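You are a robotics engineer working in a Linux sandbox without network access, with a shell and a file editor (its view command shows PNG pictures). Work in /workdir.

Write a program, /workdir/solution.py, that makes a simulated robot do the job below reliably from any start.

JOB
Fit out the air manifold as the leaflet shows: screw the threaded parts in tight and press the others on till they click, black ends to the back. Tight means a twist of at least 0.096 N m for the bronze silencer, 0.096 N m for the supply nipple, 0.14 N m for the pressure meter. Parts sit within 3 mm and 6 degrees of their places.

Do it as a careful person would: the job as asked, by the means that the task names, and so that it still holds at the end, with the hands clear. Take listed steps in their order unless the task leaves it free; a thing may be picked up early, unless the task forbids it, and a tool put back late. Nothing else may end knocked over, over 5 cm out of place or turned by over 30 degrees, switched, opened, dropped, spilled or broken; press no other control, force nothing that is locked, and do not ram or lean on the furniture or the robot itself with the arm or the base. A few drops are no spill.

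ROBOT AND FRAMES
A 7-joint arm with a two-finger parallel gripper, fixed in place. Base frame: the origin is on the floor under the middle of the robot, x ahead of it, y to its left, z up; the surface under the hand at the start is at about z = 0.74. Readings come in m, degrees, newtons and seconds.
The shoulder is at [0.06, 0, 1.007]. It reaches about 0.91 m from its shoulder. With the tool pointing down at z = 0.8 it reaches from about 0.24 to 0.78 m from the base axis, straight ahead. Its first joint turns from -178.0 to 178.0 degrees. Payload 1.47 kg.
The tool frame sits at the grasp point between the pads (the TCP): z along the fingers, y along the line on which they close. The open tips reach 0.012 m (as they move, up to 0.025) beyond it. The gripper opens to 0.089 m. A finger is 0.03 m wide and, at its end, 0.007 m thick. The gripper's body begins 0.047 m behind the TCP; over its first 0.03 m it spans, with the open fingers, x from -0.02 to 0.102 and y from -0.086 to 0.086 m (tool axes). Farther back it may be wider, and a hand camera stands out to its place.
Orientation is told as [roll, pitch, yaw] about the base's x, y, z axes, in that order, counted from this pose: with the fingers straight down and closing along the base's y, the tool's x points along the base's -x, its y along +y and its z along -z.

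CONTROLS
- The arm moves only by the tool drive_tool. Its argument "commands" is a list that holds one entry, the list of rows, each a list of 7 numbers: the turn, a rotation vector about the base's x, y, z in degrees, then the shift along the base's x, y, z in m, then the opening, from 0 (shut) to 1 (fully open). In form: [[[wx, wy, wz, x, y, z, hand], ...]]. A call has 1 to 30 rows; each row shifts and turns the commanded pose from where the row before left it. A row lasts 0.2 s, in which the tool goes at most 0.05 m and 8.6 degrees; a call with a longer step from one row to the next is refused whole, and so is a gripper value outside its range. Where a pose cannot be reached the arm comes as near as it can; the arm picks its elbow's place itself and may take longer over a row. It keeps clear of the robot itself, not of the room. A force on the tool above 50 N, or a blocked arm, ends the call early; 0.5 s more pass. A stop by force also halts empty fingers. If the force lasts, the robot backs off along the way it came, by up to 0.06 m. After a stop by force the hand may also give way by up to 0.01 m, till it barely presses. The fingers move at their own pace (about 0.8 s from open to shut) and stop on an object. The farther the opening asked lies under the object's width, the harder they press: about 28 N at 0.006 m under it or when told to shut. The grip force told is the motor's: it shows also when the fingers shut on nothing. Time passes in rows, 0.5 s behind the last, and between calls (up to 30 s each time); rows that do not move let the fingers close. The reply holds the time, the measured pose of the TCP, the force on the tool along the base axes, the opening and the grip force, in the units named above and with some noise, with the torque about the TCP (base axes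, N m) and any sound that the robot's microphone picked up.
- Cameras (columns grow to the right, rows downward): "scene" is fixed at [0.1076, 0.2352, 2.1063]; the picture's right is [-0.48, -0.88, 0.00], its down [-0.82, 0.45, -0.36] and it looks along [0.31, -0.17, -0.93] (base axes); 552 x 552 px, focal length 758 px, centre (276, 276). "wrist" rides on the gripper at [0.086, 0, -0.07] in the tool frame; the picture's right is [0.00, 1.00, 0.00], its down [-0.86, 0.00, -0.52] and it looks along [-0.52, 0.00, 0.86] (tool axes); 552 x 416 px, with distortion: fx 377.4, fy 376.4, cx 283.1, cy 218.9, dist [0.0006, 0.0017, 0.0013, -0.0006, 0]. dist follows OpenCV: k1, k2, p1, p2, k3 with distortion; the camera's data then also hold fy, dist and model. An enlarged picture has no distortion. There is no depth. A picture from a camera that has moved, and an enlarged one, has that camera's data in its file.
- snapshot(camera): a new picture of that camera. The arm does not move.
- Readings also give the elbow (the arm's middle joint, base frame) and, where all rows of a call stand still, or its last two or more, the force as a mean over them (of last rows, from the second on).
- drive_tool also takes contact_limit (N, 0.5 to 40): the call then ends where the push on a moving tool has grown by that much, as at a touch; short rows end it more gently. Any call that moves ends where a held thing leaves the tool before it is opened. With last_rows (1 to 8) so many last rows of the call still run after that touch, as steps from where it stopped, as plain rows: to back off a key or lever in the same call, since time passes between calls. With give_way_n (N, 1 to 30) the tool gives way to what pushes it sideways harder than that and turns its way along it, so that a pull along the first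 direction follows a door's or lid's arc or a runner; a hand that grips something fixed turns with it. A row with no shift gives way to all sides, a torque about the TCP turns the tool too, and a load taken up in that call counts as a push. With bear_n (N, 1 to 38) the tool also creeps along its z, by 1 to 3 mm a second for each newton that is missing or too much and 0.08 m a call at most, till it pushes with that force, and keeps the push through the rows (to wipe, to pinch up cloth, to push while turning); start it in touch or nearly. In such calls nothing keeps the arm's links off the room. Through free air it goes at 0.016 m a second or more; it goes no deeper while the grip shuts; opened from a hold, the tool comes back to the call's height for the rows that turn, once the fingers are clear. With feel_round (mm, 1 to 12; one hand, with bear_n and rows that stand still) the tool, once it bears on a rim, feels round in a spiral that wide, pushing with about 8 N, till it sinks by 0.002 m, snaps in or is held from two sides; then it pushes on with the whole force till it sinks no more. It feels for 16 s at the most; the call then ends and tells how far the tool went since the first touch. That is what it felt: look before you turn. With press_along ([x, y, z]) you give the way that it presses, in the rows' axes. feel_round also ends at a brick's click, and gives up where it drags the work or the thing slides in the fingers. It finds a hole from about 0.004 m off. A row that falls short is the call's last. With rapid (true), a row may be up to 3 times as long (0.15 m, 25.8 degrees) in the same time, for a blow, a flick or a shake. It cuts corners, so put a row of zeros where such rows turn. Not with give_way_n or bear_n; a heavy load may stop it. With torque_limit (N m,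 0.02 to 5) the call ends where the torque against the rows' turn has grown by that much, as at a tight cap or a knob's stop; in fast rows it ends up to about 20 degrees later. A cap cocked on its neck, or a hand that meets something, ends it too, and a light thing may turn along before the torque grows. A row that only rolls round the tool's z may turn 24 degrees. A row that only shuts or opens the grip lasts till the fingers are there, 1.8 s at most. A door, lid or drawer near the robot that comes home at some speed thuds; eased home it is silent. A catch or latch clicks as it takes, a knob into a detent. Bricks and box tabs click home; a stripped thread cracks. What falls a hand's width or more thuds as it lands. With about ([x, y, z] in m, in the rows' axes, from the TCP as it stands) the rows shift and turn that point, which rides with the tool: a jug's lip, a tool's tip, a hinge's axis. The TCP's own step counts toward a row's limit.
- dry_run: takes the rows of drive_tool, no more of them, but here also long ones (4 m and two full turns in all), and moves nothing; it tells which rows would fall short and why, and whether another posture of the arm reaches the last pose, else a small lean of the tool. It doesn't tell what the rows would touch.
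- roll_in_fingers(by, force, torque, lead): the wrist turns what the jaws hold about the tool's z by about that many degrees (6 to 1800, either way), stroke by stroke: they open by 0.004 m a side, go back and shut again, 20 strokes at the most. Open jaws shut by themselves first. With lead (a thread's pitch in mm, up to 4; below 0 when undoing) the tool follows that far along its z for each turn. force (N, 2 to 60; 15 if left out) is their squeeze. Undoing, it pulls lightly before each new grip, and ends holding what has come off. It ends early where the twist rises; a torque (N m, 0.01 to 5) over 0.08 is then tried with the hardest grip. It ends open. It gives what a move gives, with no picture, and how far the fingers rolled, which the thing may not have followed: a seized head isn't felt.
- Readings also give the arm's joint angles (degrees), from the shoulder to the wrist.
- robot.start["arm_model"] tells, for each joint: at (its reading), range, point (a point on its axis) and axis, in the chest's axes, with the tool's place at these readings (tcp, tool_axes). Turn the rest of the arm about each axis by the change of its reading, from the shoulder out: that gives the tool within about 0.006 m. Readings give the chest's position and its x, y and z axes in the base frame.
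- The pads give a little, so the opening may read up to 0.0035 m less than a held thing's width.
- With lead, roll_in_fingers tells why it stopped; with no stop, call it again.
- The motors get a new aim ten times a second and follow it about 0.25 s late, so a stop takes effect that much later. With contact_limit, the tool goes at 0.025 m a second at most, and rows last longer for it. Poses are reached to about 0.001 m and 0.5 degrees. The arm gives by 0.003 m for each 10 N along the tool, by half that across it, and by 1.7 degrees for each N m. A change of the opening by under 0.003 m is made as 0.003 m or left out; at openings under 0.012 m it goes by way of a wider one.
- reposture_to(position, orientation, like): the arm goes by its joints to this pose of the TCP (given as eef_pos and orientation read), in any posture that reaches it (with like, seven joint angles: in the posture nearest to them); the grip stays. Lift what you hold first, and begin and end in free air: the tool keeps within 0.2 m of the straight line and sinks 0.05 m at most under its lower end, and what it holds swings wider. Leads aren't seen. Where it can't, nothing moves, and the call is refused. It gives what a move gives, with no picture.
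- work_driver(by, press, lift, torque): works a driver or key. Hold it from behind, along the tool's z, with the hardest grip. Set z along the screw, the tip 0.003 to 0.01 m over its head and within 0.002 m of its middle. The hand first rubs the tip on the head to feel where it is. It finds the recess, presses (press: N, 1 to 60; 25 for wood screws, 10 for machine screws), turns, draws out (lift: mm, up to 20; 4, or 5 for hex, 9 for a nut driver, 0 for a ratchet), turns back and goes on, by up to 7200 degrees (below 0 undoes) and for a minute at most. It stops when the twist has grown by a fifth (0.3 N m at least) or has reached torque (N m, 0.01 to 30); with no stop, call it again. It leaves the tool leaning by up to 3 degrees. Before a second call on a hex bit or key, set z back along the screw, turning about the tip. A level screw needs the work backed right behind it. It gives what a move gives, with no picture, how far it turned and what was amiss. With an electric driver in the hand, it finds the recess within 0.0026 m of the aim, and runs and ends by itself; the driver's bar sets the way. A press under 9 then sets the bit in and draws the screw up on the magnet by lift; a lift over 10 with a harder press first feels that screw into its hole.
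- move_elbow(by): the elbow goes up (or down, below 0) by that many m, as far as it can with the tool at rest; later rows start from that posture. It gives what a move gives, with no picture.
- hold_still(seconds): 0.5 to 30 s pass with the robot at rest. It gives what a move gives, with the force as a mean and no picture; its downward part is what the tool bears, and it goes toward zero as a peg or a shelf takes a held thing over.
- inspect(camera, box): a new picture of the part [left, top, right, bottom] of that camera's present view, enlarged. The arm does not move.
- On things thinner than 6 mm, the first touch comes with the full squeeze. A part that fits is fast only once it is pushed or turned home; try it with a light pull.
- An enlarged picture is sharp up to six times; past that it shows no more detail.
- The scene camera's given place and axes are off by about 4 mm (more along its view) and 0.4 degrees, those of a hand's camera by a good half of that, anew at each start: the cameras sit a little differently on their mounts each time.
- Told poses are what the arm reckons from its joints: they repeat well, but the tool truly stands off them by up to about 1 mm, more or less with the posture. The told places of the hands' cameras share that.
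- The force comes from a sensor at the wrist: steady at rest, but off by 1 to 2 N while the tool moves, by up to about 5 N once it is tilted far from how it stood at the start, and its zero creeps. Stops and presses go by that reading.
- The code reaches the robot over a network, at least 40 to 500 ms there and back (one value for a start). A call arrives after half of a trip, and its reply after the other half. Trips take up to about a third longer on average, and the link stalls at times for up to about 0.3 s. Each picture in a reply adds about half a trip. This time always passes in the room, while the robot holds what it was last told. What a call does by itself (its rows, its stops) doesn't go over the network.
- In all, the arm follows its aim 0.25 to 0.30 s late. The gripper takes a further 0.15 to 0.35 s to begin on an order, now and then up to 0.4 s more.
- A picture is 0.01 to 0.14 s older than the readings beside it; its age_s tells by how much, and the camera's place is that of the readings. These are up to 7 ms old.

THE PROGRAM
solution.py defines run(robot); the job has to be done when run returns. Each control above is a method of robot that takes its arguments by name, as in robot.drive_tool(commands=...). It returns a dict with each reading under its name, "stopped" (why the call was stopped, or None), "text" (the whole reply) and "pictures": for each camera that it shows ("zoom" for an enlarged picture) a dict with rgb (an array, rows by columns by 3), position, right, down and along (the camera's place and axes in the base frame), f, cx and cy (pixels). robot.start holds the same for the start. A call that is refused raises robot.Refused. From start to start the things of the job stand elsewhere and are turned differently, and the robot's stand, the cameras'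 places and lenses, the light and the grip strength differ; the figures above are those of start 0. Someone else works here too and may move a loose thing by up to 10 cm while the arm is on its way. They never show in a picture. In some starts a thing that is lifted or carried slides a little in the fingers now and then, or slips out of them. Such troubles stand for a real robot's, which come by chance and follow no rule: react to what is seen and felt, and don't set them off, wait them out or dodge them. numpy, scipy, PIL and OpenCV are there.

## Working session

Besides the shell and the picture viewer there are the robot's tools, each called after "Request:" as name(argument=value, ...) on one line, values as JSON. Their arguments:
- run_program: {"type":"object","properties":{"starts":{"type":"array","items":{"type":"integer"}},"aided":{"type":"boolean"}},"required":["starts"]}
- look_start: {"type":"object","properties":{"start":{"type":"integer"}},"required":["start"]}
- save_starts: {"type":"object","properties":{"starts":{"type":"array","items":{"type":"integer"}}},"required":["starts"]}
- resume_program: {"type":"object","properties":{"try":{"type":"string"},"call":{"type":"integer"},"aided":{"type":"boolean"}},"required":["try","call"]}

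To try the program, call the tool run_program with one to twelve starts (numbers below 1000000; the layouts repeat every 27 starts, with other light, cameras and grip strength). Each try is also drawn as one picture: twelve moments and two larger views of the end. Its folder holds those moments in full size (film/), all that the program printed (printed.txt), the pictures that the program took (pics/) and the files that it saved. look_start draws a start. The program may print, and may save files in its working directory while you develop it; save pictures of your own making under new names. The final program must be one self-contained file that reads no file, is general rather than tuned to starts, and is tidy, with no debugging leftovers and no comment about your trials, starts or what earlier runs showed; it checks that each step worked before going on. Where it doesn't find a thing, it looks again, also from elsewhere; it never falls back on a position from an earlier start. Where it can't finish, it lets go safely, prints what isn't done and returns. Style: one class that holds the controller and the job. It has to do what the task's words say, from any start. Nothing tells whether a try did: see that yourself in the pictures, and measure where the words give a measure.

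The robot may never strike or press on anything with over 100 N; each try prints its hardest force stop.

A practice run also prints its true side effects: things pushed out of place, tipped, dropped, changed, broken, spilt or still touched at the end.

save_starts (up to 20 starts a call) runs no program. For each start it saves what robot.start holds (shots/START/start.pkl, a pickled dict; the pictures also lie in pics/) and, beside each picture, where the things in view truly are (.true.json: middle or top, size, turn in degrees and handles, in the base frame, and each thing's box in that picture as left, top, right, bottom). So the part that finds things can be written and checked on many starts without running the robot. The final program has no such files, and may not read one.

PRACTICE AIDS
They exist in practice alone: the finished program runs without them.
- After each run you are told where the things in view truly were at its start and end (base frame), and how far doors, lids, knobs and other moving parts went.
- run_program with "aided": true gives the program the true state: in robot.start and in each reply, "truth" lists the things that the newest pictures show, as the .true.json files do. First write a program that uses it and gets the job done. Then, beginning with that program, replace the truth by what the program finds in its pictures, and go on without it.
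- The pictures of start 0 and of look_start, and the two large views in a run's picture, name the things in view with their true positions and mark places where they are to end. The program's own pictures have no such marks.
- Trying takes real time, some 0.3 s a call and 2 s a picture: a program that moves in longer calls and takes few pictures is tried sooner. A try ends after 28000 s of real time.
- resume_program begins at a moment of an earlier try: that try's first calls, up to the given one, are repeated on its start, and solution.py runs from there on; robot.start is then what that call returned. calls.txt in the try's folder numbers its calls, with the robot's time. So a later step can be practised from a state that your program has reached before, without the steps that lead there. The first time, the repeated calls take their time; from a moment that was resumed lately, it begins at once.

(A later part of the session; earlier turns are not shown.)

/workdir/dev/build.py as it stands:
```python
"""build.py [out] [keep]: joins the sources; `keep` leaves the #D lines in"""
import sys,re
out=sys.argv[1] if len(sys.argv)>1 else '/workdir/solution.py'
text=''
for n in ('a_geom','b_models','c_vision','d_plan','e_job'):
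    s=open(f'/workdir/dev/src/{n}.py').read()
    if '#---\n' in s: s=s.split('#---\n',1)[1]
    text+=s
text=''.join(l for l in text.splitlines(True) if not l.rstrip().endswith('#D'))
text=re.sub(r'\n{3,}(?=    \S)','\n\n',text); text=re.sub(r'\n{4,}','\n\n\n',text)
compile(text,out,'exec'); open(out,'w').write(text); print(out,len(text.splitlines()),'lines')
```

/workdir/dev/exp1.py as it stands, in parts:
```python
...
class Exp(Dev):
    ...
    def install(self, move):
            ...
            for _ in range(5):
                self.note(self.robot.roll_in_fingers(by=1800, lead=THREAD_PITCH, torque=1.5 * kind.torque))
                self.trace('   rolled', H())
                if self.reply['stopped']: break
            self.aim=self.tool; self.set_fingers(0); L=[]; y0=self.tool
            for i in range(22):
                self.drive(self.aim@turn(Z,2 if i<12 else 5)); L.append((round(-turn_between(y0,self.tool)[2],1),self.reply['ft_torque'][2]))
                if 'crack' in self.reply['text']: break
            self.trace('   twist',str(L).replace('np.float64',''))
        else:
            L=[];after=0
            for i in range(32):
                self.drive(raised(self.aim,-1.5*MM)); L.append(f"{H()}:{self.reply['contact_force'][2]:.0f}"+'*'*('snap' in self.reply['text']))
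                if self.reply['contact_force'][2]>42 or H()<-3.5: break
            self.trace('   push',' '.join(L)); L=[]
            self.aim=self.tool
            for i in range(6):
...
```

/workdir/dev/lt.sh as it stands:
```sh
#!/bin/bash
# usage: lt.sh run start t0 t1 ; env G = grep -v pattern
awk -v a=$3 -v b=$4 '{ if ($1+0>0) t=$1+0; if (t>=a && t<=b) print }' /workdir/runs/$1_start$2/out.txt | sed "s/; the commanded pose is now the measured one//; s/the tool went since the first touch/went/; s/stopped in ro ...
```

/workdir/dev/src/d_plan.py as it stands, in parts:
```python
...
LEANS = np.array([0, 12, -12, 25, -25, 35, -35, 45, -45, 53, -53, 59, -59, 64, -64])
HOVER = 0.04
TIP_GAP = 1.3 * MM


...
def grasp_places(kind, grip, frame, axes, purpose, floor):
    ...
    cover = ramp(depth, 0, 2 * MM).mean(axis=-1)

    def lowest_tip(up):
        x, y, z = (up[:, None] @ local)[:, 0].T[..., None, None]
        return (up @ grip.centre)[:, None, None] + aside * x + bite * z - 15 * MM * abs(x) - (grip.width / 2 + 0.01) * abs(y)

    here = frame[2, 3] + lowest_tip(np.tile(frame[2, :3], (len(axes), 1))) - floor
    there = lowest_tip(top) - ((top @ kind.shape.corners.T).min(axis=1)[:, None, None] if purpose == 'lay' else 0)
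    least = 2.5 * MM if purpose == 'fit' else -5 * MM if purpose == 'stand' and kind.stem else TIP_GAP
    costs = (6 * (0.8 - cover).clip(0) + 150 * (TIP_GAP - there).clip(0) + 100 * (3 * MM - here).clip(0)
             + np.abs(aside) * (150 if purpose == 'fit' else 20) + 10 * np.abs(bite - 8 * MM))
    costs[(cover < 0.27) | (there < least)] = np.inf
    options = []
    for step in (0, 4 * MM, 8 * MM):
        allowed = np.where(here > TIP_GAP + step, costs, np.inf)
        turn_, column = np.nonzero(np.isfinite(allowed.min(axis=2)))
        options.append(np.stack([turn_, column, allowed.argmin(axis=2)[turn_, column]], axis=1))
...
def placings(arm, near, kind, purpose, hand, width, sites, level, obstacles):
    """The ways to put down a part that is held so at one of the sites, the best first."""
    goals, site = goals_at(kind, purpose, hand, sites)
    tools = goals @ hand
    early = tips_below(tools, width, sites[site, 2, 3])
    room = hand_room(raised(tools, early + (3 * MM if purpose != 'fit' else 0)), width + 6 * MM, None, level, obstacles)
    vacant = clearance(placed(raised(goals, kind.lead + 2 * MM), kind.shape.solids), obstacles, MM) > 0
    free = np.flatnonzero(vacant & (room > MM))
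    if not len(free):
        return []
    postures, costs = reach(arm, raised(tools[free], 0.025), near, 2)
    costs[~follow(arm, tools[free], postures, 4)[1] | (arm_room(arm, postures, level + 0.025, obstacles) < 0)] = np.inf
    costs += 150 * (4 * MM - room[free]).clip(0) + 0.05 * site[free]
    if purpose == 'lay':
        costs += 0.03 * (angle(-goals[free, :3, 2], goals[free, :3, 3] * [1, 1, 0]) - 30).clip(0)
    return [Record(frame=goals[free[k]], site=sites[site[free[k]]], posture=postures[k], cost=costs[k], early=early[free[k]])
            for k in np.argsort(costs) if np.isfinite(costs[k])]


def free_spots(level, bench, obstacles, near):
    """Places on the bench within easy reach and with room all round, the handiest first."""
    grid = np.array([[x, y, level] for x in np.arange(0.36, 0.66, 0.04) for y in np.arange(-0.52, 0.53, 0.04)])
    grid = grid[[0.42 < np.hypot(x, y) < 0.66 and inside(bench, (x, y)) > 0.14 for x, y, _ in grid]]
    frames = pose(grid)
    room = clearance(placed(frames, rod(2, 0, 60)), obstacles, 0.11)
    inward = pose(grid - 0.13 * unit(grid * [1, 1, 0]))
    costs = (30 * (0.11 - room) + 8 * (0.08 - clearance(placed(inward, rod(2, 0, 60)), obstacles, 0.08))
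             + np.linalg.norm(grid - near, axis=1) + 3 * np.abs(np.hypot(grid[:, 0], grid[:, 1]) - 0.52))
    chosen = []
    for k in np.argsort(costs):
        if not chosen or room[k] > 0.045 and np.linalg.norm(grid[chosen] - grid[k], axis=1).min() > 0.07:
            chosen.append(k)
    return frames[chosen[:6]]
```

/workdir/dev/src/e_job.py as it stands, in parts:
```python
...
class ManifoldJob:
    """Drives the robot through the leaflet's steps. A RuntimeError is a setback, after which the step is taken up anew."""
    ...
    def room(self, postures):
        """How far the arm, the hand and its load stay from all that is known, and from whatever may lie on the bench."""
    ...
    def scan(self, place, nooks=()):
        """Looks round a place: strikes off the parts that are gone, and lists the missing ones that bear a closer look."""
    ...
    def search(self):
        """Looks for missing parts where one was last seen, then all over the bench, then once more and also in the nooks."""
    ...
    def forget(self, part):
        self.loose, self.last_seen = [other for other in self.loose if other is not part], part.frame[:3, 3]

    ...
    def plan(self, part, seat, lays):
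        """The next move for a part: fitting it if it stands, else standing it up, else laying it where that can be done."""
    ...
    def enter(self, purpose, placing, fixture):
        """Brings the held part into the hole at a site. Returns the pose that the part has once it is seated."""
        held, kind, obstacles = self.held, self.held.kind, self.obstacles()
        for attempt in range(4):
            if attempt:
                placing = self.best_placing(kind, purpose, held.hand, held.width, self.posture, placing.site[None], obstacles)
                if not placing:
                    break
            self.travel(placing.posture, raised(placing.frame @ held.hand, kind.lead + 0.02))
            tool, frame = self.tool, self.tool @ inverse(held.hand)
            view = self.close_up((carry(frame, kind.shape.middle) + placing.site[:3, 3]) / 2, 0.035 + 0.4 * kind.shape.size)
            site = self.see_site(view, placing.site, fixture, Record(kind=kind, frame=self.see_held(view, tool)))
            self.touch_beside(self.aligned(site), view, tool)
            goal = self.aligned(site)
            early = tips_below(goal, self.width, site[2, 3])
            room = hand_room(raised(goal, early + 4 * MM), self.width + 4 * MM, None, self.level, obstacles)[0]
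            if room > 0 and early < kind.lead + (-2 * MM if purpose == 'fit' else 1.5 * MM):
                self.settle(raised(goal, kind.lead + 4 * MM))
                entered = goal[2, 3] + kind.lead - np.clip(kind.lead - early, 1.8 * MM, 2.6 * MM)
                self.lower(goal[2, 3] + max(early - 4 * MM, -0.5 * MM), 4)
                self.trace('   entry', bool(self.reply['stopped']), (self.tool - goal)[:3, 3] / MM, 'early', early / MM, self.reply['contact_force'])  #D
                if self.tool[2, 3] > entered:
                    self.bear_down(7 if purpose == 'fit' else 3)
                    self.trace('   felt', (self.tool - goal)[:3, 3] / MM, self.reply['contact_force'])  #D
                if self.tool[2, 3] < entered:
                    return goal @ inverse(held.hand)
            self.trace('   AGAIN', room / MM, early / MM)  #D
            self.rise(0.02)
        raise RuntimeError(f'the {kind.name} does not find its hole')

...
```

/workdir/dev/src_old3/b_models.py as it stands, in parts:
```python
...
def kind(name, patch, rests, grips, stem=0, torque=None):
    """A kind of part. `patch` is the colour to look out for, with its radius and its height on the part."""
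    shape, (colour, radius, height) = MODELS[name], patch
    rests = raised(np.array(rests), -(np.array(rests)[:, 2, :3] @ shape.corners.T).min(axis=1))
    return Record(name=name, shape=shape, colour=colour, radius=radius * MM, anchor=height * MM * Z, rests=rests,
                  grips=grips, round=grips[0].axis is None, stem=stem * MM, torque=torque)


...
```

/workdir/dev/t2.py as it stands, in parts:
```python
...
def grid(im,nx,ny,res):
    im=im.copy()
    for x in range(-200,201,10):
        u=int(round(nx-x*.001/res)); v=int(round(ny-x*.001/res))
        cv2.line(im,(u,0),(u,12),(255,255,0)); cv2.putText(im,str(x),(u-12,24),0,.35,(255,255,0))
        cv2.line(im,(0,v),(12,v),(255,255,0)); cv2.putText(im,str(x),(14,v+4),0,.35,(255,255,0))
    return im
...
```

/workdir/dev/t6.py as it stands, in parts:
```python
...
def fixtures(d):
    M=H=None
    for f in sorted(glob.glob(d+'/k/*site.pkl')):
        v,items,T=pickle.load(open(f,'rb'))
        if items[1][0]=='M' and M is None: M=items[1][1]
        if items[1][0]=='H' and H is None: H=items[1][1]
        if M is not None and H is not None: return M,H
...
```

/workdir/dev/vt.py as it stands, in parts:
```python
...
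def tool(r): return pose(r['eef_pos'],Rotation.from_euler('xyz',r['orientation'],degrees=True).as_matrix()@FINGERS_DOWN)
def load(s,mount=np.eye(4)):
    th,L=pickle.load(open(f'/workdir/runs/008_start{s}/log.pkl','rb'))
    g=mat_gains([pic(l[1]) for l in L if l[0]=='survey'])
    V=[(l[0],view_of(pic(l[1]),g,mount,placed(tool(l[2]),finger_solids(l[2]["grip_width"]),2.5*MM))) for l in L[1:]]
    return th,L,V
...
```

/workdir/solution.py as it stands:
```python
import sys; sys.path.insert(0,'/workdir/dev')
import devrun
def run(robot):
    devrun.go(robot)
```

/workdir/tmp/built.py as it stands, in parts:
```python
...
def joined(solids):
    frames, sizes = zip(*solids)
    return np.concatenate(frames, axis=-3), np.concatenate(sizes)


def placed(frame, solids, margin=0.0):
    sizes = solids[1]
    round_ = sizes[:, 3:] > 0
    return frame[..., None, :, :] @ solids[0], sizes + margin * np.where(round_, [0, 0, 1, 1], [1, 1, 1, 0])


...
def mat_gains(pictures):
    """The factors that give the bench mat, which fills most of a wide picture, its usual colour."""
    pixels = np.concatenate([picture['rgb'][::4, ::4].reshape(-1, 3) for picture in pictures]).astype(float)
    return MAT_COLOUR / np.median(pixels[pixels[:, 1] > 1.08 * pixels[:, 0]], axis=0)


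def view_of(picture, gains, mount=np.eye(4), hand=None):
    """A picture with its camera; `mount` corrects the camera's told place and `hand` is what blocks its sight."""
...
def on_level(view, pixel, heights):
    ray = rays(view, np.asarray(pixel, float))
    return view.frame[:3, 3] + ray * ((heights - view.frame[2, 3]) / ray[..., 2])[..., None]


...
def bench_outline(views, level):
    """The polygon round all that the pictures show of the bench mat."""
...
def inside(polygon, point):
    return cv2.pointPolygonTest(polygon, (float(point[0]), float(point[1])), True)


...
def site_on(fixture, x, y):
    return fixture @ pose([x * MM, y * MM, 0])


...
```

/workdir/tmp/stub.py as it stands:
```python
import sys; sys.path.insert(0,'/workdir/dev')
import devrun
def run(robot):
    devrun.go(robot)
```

```bash
cd /workdir && W=170 dev/lt.sh 028 59 1385 1430 | head -20; echo; grep -h -E "left the tool" runs/02[0148]*/out.txt | sed -E 's/.* z ([0-9.]+).*/\1/' | sort -n | tr '\n' ' '; echo; grep -h -B1 -A1 thud runs/02[148]*/out.txt | sed 's/, /,/g; s/  */ /g' | cut -c1-150 | head -20
```

```text
 1390.9 study fitting shares 0.81 0.8 tilt 90.19 at [659.07,-226.24,748.61] low 0.22
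 1390.9 plan fitting lay w 16.0 theta 102.19 lean 12.0 costs 0.33 5.35 early 0.0
 1397.9 hover share 0.96 shift [0.04,0.21,-0.11] [0.0,0.02,-0.1]
 1402.1 down [-0.08,0.16,0.45] False [0.2,-0.3,-1.1]
 1403.8 grip 16.0 [0.3,-0.3,-1.0]
 1411.2 >> ['stopped: the held thing left the tool'] F [0.0,-0.5,-1.0] w 0.0 z 0.83
 1413.8 >> ['heard: thud'] F [0.3,-0.3,-1.2] w 0.02 z 0.83
fitting: the fitting slipped out of the fingers
 1418.8 missing ['fitting']
 1423.1 missing ['fitting']
 1426.8 missing ['fitting']

0.77 0.78 0.79 0.8 0.8 0.8 0.8 0.8 0.8 0.81 0.81 0.81 0.81 0.81 0.81 0.81 0.82 0.83 0.83 0.83 0.83 0.83 0.83 0.84 0.84 0.84 0.84 0.84 0.84 0.85 0.85 0.85 0.85 0.85 0.85 0.85 0.85 0.85 0.85 0.85 0.86 0.86 0.86 0.86 0.86 0.86 0.86 0.87 0.87 0.87 0.87 0.9 
 621.2 grip 22.0 [0.0,0.0,1.0]
 626.9 >> ['heard: thud','stopped: the held thing left the tool; the commanded pose is now the measured one'] F [3.6,2.5,0.9] w 0.01 z 0.86
nipple: the nipple slipped out of the fingers; trying again
--
 1621.3 REFUSED [-26.1,24.0,-6.6,133.8,71.7,-46.6,-23.8] [-31.45,18.93,-3.72,129.2,60.53,-3.47,24.94] [0.47,-0.39,0.84] [-33.34,6.26,57.16] True
 1623.7 >> ['heard: thud','stopped in row 9: the held thing left the tool; the commanded pose is now the measured one'] F [-1.1,-0.6,0.3] w 0.0 z 0.86
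fitting: the fitting slipped out of the fingers; trying again
--
 417.0 REFUSED [-58.4,7.6,1.6,141.6,-45.7,-33.6,25.5] [-32.24,21.93,1.65,114.87,-40.06,21.81,-12.71] [0.58,-0.32,0.86] [28.3,6.98,-161.64] True
 419.8 >> ['heard: thud','stopped in row 10: the held thing left the tool; the commanded pose is now the measured one'] F [-0.7,0.5,-0.6] w 0.0 z 0.9
silencer: the silencer slipped out of the fingers; trying again
--
 854.4 grip 62.1 [0.0,-0.3,-0.4]
 863.4 >> ['heard: thud','stopped: the held thing left the tool; the commanded pose is now the measured one'] F [-0.5,-1.0,-1.6] w 0.05 z 0.83
red: the red slipped out of the fingers; trying again
--
 1411.2 >> ['stopped: the held thing left the tool; the commanded pose is now the measured one'] F [0.0,-0.5,-1.0] w 0.0 z 0.83
 1413.8 >> ['heard: thud'] F [0.3,-0.3,-1.2] w 0.02 z 0.83
fitting: the fitting slipped out of the fingers; trying again
--
```

```bash
cd /workdir/dev && cat > rolls.py <<'E'
from vt import *
import glob,re
rows=[]
for f in sorted(glob.glob('/workdir/runs/0[12][1489]_start*/out.txt')):
    d=f[:-8]; L=open(f).read().split('\n'); t=0; z=None; plan=None
    scans=sorted(glob.glob(d+'/k/*scan.pkl'))
    for i,l in enumerate(L):
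        m=re.match(r' *([\d.]+) ',l); t=float(m[1]) if m else t
        m=re.search(r'plan (\w+) (\w+)',l); plan=m[2] if m else plan
        m=re.search(r'left the tool.* z ([\d.]+)',l); z=float(m[1]) if m else z
        m=re.search(r'the (\w+) slipped out',l)
        if m:
            n=m[1]; s=[x for x in scans if float(x.split('/')[-1][:7])>t]
            if not s: continue
            v=pickle.load(open(s[0],'rb'))[0]; p=on_level(v,v.centre-[0,v.focal[1]*np.tan(np.radians(6))],.74)
            q=None
            for k in L[i:]:
                mm=re.search(r'study %s .* at (\[.*\])'%n,k)
                if mm: q=np.array(eval(mm[1]))/1000; break
            rows.append((n,d[-11:],plan,z,p[:2].round(2),None if q is None else q[:2].round(2),0 if q is None else np.linalg.norm((q-p)[:2])))
for r in sorted(rows,key=lambda r:(r[0],r[-1])): print(*r[:-1],round(r[-1],2))
E
python3 rolls.py | grep -v -E "^(red|green|blue|blank)" | sed 's/_start/:/'; python3 - <<'E'
from vt import *
for s in (0,3,7,47):
    st=pickle.load(open(f'/workdir/shots/{s}/start.pkl','rb')); p=st['pictures']['scene']; v=view_of(p,mat_gains([p]))
    b=bench_outline([v],.74)[:,0]; print(s,b.min(0).round(2),b.max(0).round(2))
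E
```

```text
cap 024:47 stand 0.85 [0.78 0.35] [0.84 0.39] 0.06
cap 024:47 fit 0.83 [ 0.47 -0.24] [ 0.59 -0.12] 0.17
fitting 021:42 lay 0.84 [0.42 0.36] [0.43 0.37] 0.01
fitting /018:5 lay 0.8 [ 0.66 -0.23] [ 0.64 -0.26] 0.03
fitting 021:42 lay 0.78 [ 0.39 -0.37] [ 0.38 -0.34] 0.03
fitting 024:33 lay 0.84 [ 0.38 -0.35] [ 0.4  -0.32] 0.04
fitting 021:27 stand 0.86 [ 0.41 -0.42] [ 0.45 -0.43] 0.04
fitting 024:38 stand 0.85 [ 0.57 -0.22] [ 0.61 -0.2 ] 0.04
fitting 021:27 stand 0.8 [ 0.55 -0.29] [ 0.5  -0.27] 0.04
fitting 018:19 stand 0.84 [ 0.54 -0.32] [ 0.51 -0.35] 0.04
fitting 024:46 lay 0.85 [ 0.53 -0.47] [ 0.51 -0.38] 0.09
fitting 028:57 stand 0.85 [ 0.47 -0.2 ] [ 0.37 -0.17] 0.1
fitting 024:45 stand 0.85 [ 0.51 -0.38] [ 0.41 -0.38] 0.1
fitting 028:54 lay 0.83 [ 0.46 -0.47] [ 0.5  -0.36] 0.11
fitting 028:59 lay 0.83 [ 0.44 -0.47] [ 0.67 -0.09] 0.44
meter 024:38 stand 0.85 [ 0.61 -0.22] [ 0.62 -0.2 ] 0.02
meter /018:8 fit 0.86 [ 0.46 -0.28] [ 0.43 -0.27] 0.03
meter 018:21 fit 0.87 [0.65 0.13] [0.7  0.13] 0.05
meter 028:59 fit 0.87 [ 0.54 -0.11] [ 0.44 -0.12] 0.1
meter 028:54 fit 0.86 [ 0.63 -0.29] [ 0.75 -0.32] 0.12
nipple 028:56 lay 0.8 [ 0.71 -0.4 ] [ 0.73 -0.39] 0.01
nipple 028:62 stand 0.81 [ 0.66 -0.19] [ 0.65 -0.2 ] 0.02
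nipple 024:35 stand 0.81 [ 0.66 -0.18] [ 0.65 -0.2 ] 0.02
nipple 021:27 fit 0.83 [ 0.59 -0.29] [ 0.59 -0.26] 0.03
nipple 028:55 lay 0.81 [ 0.75 -0.19] [ 0.77 -0.14] 0.06
nipple 024:47 stand 0.85 [ 0.63 -0.36] [ 0.68 -0.39] 0.06
nipple 028:63 fit 0.87 [ 0.61 -0.19] [ 0.62 -0.26] 0.07
nipple 021:42 stand 0.86 [0.52 0.13] [0.56 0.06] 0.09
nipple 021:27 stand 0.86 [ 0.45 -0.4 ] [ 0.36 -0.35] 0.11
silencer /018:6 fit 0.86 [ 0.59 -0.08] None 0
silencer /019:6 fit 0.87 [ 0.58 -0.08] [ 0.59 -0.07] 0.01
silencer 018:11 lay 0.83 [ 0.49 -0.42] [ 0.5  -0.42] 0.01
silencer 024:45 stand 0.79 [ 0.7  -0.24] [ 0.7  -0.25] 0.02
silencer 028:60 lay 0.8 [ 0.37 -0.44] [ 0.36 -0.42] 0.02
silencer 024:49 stand 0.8 [ 0.34 -0.4 ] [ 0.34 -0.37] 0.03
silencer 024:33 lay 0.81 [0.53 0.06] [0.53 0.09] 0.03
silencer 028:56 lay 0.81 [ 0.45 -0.44] [ 0.48 -0.44] 0.03
silencer 028:60 stand 0.86 [ 0.62 -0.21] [ 0.65 -0.24] 0.04
silencer 018:18 stand 0.83 [ 0.67 -0.23] [ 0.64 -0.25] 0.04
silencer 018:22 stand 0.8 [ 0.61 -0.33] [ 0.58 -0.37] 0.06
silencer 024:47 stand 0.86 [ 0.5  -0.44] [ 0.54 -0.51] 0.08
silencer 024:35 lay 0.85 [0.67 0.18] [0.74 0.15] 0.08
silencer 024:46 lay 0.84 [0.4  0.33] [0.42 0.25] 0.08
silencer 028:62 fit 0.87 [ 0.57 -0.06] [ 0.46 -0.02] 0.12
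silencer 018:22 stand 0.85 [ 0.39 -0.38] [ 0.33 -0.26] 0.13
silencer 028:60 stand 0.85 [ 0.35 -0.39] [ 0.42 -0.56] 0.19
silencer 024:45 stand 0.9 [ 0.55 -0.36] [ 0.32 -0.39] 0.23
0 [ 0.18 -0.71] [1.03 0.63]
3 [ 0.23 -0.45] [1.07 0.78]
7 [ 0.22 -0.64] [1.06 0.75]
47 [ 0.27 -0.65] [1.11 0.72]
```

```bash
cd /workdir/dev && cat > edges.py <<'E'
from vt import *
import glob,re,collections
B={}
for s in range(27):
    st=pickle.load(open(f'/workdir/shots/{s}/start.pkl','rb')); p=st['pictures']['scene']; B[s]=bench_outline([view_of(p,mat_gains([p]))],.74)
pickle.dump(B,open('/workdir/tmp/benches.pkl','wb'))
print(' '.join(f"{s}:{b[:,0,0].min():.2f},{b[:,0,1].min():.2f},{b[:,0,1].max():.2f}" for s,b in B.items()))
D=[]
for f in sorted(glob.glob(f'/workdir/runs/{sys.argv[1]}_start*/out.txt')):
    s=int(f.split('start')[1][:2]); n=None
    for l in open(f):
        m=re.search(r'plan (\w+) (\w+)',l)
        if m: n=m[1] if m[2]=='lay' else None
        if 'again' in l: n=None
        m=n and re.search(r'study %s .* at (\[.*\])'%n,l)
        if m: q=np.array(eval(m[1]))/1000; D.append((inside(B[s%27],q),*q[:2])); n=None
D=np.array(D); print(len(D),np.percentile(D[:,0],[0,10,25,50,75,90]).round(2))
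print(collections.Counter((round(round(x/.04)*.04,2),round(round(y/.04)*.04,2)) for _,x,y in D).most_common(12))
E
python3 edges.py 028 | sed 's/np.float64//g'; sed -n 1,50p t7.py
```

```text
0:0.18,-0.71,0.63 1:0.21,-0.64,0.62 2:0.23,-0.85,0.55 3:0.23,-0.45,0.78 4:0.17,-0.34,0.67 5:0.17,-0.57,0.79 6:0.23,-0.65,0.75 7:0.22,-0.64,0.75 8:0.22,-0.60,0.25 9:0.23,-0.76,0.56 10:0.21,-0.65,0.75 11:0.23,-0.53,0.74 12:0.18,-0.62,0.76 13:0.23,-0.66,0.74 14:0.21,-0.60,0.59 15:0.23,-0.20,0.85 16:0.26,-0.71,0.67 17:0.14,-0.87,0.71 18:0.19,-0.61,0.70 19:0.16,-0.60,0.80 20:0.28,-0.71,0.66 21:0.22,-0.65,0.74 22:0.17,-0.77,0.06 23:0.17,-0.61,0.81 24:-0.17,-0.64,0.79 25:0.18,-0.48,0.67 26:0.16,-0.34,0.76
101 [-0.19 -0.04  0.    0.13  0.21  0.22]
[((0.36, -0.48), 14), ((0.44, -0.44), 10), ((0.44, -0.28), 8), ((0.48, -0.44), 8), ((0.36, -0.4), 7), ((0.4, -0.32), 6), ((0.4, -0.44), 6), ((0.44, 0.28), 4), ((0.4, -0.36), 4), ((0.4, -0.52), 4), ((0.36, 0.44), 3), ((0.48, 0.36), 3)]
from t6 import *
import e_job
class Rb:
    Refused=KeyError
    start=pickle.load(open('/workdir/shots/6/start.pkl','rb'))
job=e_job.ManifoldJob(Rb())
d='/workdir/runs/018_start6'
M,H=fixtures(d); job.manifold,job.holder,job.level=M,H,M[2,3]-.036
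job.bench=np.float32([[.2,-.8],[1,-.8],[1,.8],[.2,.8]])[:,None]
job.fixtures=joined([placed(M,MANIFOLD_SOLIDS),placed(H,HOLDER_SOLIDS)])
for i in (0,1):
    n,x,y=STEPS[i]; job.fitted.append(Record(kind=KINDS[n],frame=site_on(M,x,y)))
fs=sorted(glob.glob(d+'/k/*scan.pkl'))
hit=None
for f in fs[:50]:
    v,items,T=pickle.load(open(f,'rb')); v.rgb=np.float32(v.rgb)
    job.loose=[Record(kind=KINDS[n],frame=fr,floor=job.level,known=False) for n,fr in items]
    t=time.time()
    found=[m for face in MANIFOLD_NOOKS for m in find_on_top([KINDS['silencer']],v,M,face,job.obstacles()) if job.has_room(m)]
    found=distinct(found,['silencer']*2)
    if found: print(f[-20:],round(time.time()-t,1),[((carry(m.frame,m.kind.shape.middle)/MM).round().tolist(),round(m.gain/m.kind.shape.size,2)) for m in found]); hit=hit or (found[0],job.loose)
p,job.loose=hit; p.known=True; job.loose.insert(0,p)
m=job.next_move(KINDS['silencer'],site_on(M,-37,-110),0); print(m.purpose,m.grasp.width,m.grasp.tool.round(3))
# the same for other kinds laid on the ledges and along the sides
for name in ('silencer','nipple','fitting','stopper','cap','meter','blank','red'):
    k=KINDS[name]; res=[]
    for (x,y,z,yaw) in ((0,-158,-32,0),(-36,-158,-32,0),(20,152,-32,0),(55,0,-36,90),(-55,0,-36,90),(0,-158,-32,90),(-55,40,-36,0)):
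        fr=turn(Z,yaw)@k.rests[0 if k.round else 1]; c=carry(fr,k.shape.corners); 
        sh=np.array([x,y,z])*MM
        if abs(y)>150: sh[1]-= (c[:,1].max()+.0005) if y<0 else (c[:,1].min()-.0005); sh[0]-=c[:,0].mean()
        else: sh[0]-= (c[:,0].max()+.004) if x<0 else (c[:,0].min()-.004); sh[2]+=0.001
        part=Record(kind=k,frame=M@pose(sh)@fr,floor=M[2,3]+sh[2],known=True); job.loose=[part]
        job.trace=lambda *a:None
        mv=job.plan(part,None,0); res.append(mv and mv.purpose+'R'*(mv.kind is not k))
    print(name,res)
```

```bash
cd /workdir/dev && grep -n "def fixtures" -A12 t6.py; python3 - <<'E'
def sub(f,a,b):
    s=open(f).read(); assert s.count(a)==1,(f,a,s.count(a)); open(f,'w').write(s.replace(a,b))
F='src/d_plan.py'
sub(F,'''    """Places on the bench within easy reach and with room all round, the handiest first."""''','''    """Places on the bench within easy reach, with room all round and well off its edges, the handiest first."""''')
sub(F,'''    grid = grid[[0.42 < np.hypot(x, y) < 0.66 and inside(bench, (x, y)) > 0.14 for x, y, _ in grid]]
''','''    grid = grid[[0.42 < np.hypot(x, y) < 0.66 and inside(bench, (x, y)) > 0.14 for x, y, _ in grid]]
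    brink = np.array([max(0.28 - inside(bench, place), 0) for place in grid])
''')
sub(F,"+ 3 * np.abs(np.hypot(grid[:, 0], grid[:, 1]) - 0.52))","+ 3 * np.abs(np.hypot(grid[:, 0], grid[:, 1]) - 0.52) + EDGE * brink)")
sub(F,"costs += 150 * (4 * MM - room[free]).clip(0) + 0.05 * site[free]","costs += 150 * (4 * MM - room[free]).clip(0) + RANK * site[free]")
sub(F,"HOVER = 0.04\n","HOVER = 0.04\nEDGE, RANK, SPARE = 0, 0.05, 6\n")
sub(F,"-5 * MM if purpose == 'stand' and kind.stem","SPARE * MM - kind.stem if purpose == 'stand' and kind.stem")
E
cat > t11.py <<'E'
# offline: plan whole jobs from the first list of parts of earlier runs
from t6 import *
import e_job,d_plan
from multiprocessing import Pool
class Rb:
    Refused=KeyError
    start=pickle.load(open('/workdir/shots/6/start.pkl','rb'))
job=e_job.ManifoldJob(Rb()); job.trace=lambda *a:None
def work(a):
    d,(d_plan.EDGE,d_plan.RANK,d_plan.SPARE)=a
    M,H=fixtures(d); job.manifold,job.holder,job.level=M,H,M[2,3]-.036; x,y=M[:2,3]
    job.bench=np.float32([[x-.39,y-.7],[x+.45,y-.7],[x+.45,y+.7],[x-.39,y+.7]])[:,None]
    job.fixtures=joined([placed(M,MANIFOLD_SOLIDS),placed(H,HOLDER_SOLIDS),box((x+.17)*1e3,2000,y*1e3-220,y*1e3+220,0,1000)])
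    items=pickle.load(open(sorted(glob.glob(d+'/k/*scan.pkl'))[0],'rb'))[1]
    job.loose=[Record(kind=KINDS[n],frame=fr,floor=job.level,known=True) for n,fr in items]; job.fitted=[]; out=[]
    for n,x,y in STEPS:
        p=next((p for p in job.loose if p.kind.name==n),None); lays=0
        for _ in range(5 if p else 0):
            m=job.plan(p,site_on(M,x,y),lays)
            if not m: out.append((n,'none',0,0,0,0)); break
            out.append((n,m.purpose,inside(job.bench,m.placing.frame[:3,3]) if m.placing.site[2,3]<job.level+.01 else 0,m.cost,m.placing.early/MM,np.linalg.norm((p.frame-m.placing.frame)[:2,3])))
            p.frame,p.floor=m.placing.frame,m.placing.site[2,3]; lays+=m.purpose=='lay'; job.posture=m.placing.posture
            if m.purpose=='fit': job.forget(p); job.fitted.append(p); break
    return out
if __name__=='__main__':
    D=[d for d in sorted(glob.glob('/workdir/runs/028_start*')) if glob.glob(d+'/k/*scan.pkl')]
    for par in eval(sys.argv[1]):
        R=sum(Pool(2).map(work,[(d,par) for d in D]),[])
        print(par,len(D),{k:sum(r[1]==k for r in R) for k in ('lay','stand','fit','none')},'edge',np.percentile([r[2] for r in R if r[2]],[5,25,50,75]).round(2),'cost',round(np.mean([r[3] for r in R]),2),
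              'dist',round(np.mean([r[5] for r in R]),3),'early',{n:np.percentile([r[4] for r in R if r[0]==n and r[1]=='stand'],[50,100]).round(1).tolist() for n in ('nipple','fitting')})
E
time python3 t11.py "[(0,.05,4.5),(10,.15,6),(20,.3,6)]"
```

```text
5:def fixtures(d):
6-    M=H=None
7-    for f in sorted(glob.glob(d+'/k/*site.pkl')):
8-        v,items,T=pickle.load(open(f,'rb'))
9-        if items[1][0]=='M' and M is None: M=items[1][1]
10-        if items[1][0]=='H' and H is None: H=items[1][1]
11-        if M is not None and H is not None: return M,H
12-def work(f):
13-    M,H=fixtures(f.split('/k/')[0])
14-    v,items,T=pickle.load(open(f,'rb')); v.rgb=np.float32(v.rgb)
15-    others=joined([placed(M,MANIFOLD_SOLIDS),placed(H,HOLDER_SOLIDS)]+[placed(fr,MODELS[n].solids,1.5*MM) for n,fr in items])
16-    level=M[2,3]-.036; bench=np.float32([[.2,-.8],[1,-.8],[1,.8],[.2,.8]])[:,None]
17-    out=[]; t=time.time()
(0, 0.05, 4.5) 11 {'lay': 52, 'stand': 83, 'fit': 99, 'none': 2} edge [0.17 0.18 0.19 0.22] cost 6.26 dist 0.274 early {'nipple': [5.6, 5.9], 'fitting': [5.8, 7.0]}
(10, 0.15, 6) 11 {'lay': 55, 'stand': 83, 'fit': 99, 'none': 2} edge [0.22 0.26 0.3  0.3 ] cost 6.27 dist 0.317 early {'nipple': [4.3, 4.4], 'fitting': [5.3, 5.6]}
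(20, 0.3, 6) 11 {'lay': 56, 'stand': 83, 'fit': 99, 'none': 2} edge [0.23 0.29 0.3  0.31] cost 6.26 dist 0.329 early {'nipple': [4.3, 4.4], 'fitting': [5.3, 5.6]}
real	2m48.458s
user	5m27.140s
sys	0m0.335s
```

```bash
cd /workdir/dev && python3 - <<'E'
def sub(f,a,b):
    s=open(f).read(); assert s.count(a)==1,(f,a,s.count(a)); open(f,'w').write(s.replace(a,b))
F='src/d_plan.py'
sub(F,"EDGE * brink","10 * brink")
sub(F,"RANK * site[free]","0.15 * site[free]")
sub(F,"EDGE, RANK, SPARE = 0, 0.05, 6\n","")
sub(F,"SPARE * MM - kind.stem","6 * MM - kind.stem")
F='src/e_job.py'
sub(F,'''                entered = goal[2, 3] + kind.lead - np.clip(kind.lead - early, 1.8 * MM, 2.6 * MM)
''','''                entered = goal[2, 3] + kind.lead - np.clip(kind.lead - early, least, 2.6 * MM)
''')
sub(F,'''        """Brings the held part into the hole at a site. Returns the pose that the part has once it is seated."""
        held, kind, obstacles = self.held, self.held.kind, self.obstacles()
''','''        """Brings the held part into the hole at a site. Returns the pose that the part has once it is seated.

        After a setback, a part for the holder need only go in as far as the fingertips allow; it sinks the rest when let go."""
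        held, kind, obstacles = self.held, self.held.kind, self.obstacles()
        least = -MM if purpose == 'stand' and self.failed else 1.8 * MM
''')
E
cd ..; grep -h -B2 -A1 "POSTURE" runs/028*/out.txt | sed 's/, /,/g; s/  */ /g' | cut -c1-150 | head -32; W=150 dev/lt.sh 028 55 1140 1185 | head -12; W=150 dev/lt.sh 028 60 355 412 | head -14
```

```text
 58.8 grip 39.6 [-0.1,-0.2,0.0]
 63.4 >> ['stopped: the held thing left the tool; the commanded pose is now the measured one'] F [-0.2,-0.1,-0.1] w 0.03 z 0.86
 63.4 POSTURE OFF [15.22,9.0,-1.1,122.02,0.87,48.32,-38.94] [-41.12,30.1,-0.5,-43.22,0.33,13.98,11.24]
meter: the meter slipped out of the fingers; trying again
--
 1315.9 grip 62.1 [0.2,0.6,0.8]
 1320.7 >> ['stopped: the held thing left the tool; the commanded pose is now the measured one'] F [5.7,-6.0,5.5] w 0.05 z 0.84
 1320.7 POSTURE OFF [-6.41,11.5,-0.88,111.6,1.34,56.9,81.94] [24.51,19.5,2.58,-16.1,-3.64,-4.2,-53.14]
blank: the blank slipped out of the fingers; trying again
--
 1505.3 grip 30.9 [0.1,0.7,0.7]
 1511.6 >> ['stopped: the held thing left the tool; the commanded pose is now the measured one'] F [-0.9,-0.6,-0.1] w 0.02 z 0.83
 1511.6 POSTURE OFF [-61.22,30.95,3.61,104.75,-2.6,44.4,-117.4] [11.22,5.25,-2.91,-14.75,1.8,9.6,99.9]
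fitting: the fitting slipped out of the fingers; trying again
--
 72.2 grip 39.6 [-0.2,0.0,0.1]
 78.5 >> ['stopped: the held thing left the tool; the commanded pose is now the measured one'] F [2.1,7.7,-1.4] w 0.03 z 0.87
 78.5 POSTURE OFF [20.67,11.62,-0.66,118.39,0.16,49.86,-147.11] [-34.97,-0.42,1.26,1.61,0.74,-1.06,2.01]
meter: the meter slipped out of the fingers; trying again
--
 348.8 grip 15.2 [1.3,-3.4,-2.3]
 354.4 >> ['stopped: the held thing left the tool; the commanded pose is now the measured one'] F [3.3,-2.4,-2.3] w 0.0 z 0.85
 354.4 POSTURE OFF [-55.69,22.92,0.48,116.13,64.83,55.74,-36.25] [-14.21,-9.82,-2.78,18.17,17.67,-1.44,-98.35]
silencer: the silencer slipped out of the fingers; trying again
--
 1052.6 grip 62.1 [0.3,-0.5,1.0]
 1060.4 >> ['stopped: the held thing left the tool; the commanded pose is now the measured one'] F [-1.9,2.1,0.4] w 0.05 z 0.84
 1060.4 POSTURE OFF [50.29,20.37,-0.08,113.72,0.01,45.95,-28.24] [-8.19,6.73,1.78,-11.52,-0.91,4.55,-23.36]
red: the red slipped out of the fingers; trying again
--
 1145.3 grip 62.0 [-0.5,0.0,0.5]
 1150.5 >> ['stopped: the held thing left the tool; the commanded pose is now the measured one'] F [-1.0,-3.5,-1.7] w 0.05 z 0.85
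 1148.4 study blue shares 0.87 0.87 tilt 89.95 at [707.99,101.62,752.36] low 0.29
 1148.4 plan blue lay w 62.0 theta 77.95 lean 12.0 costs 2.1 3.6 early 0.0
 1156.6 hover share 0.97 shift [-0.26,0.17,-0.37] [0.08,0.18,-0.12]
 1160.2 down [0.14,0.09,-0.55] False [0.6,-1.0,0.4]
 1161.5 grip 62.0 [0.4,-1.1,0.6]
blue: no free way for the arm
 1168.1 aside lay [0.44,-0.28,0.74]
 1181.3 bench True [0.44,-0.29,0.33] [-0.3,-0.1,1.1]
 361.2 new silencer [406.65,-560.73,751.64] 4.23
 368.6 study silencer shares 0.98 0.99 tilt 96.69 at [419.33,-564.2,749.84] low -0.09
 368.6 missing []
 368.6 plan silencer lay w 22.0 theta 108.69 lean 12.0 costs 0.18 4.65 early 0.0
 375.6 hover share 0.99 shift [0.23,-0.25,-0.11] [0.0,0.01,0.04]
 379.3 down [0.43,-0.16,0.01] False [0.1,-0.6,-0.2]
 380.6 grip 22.0 [-0.2,-0.8,-0.2]
 393.7 bench True [0.4,-0.03,17.43] [-0.5,0.9,0.2]
silencer: something lies in the way
 395.6 aside lay [0.36,-0.44,0.74]
 398.7 >> ['stopped in row 1: the held thing left the tool'] F [0.0,1.3,0.7] w 0.01 z 0.8
silencer: the silencer slipped out of the fingers
 405.7 new silencer [374.16,-418.36,751.09] 4.03
```

```bash
cd /workdir && cp tmp/stub.py solution.py && python3 dev/build.py tmp/built.py && (cd dev && python3 -c "import devrun") && rm -rf runs/01[1-7]*/pics
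```

```text
tmp/built.py 1625 lines
```

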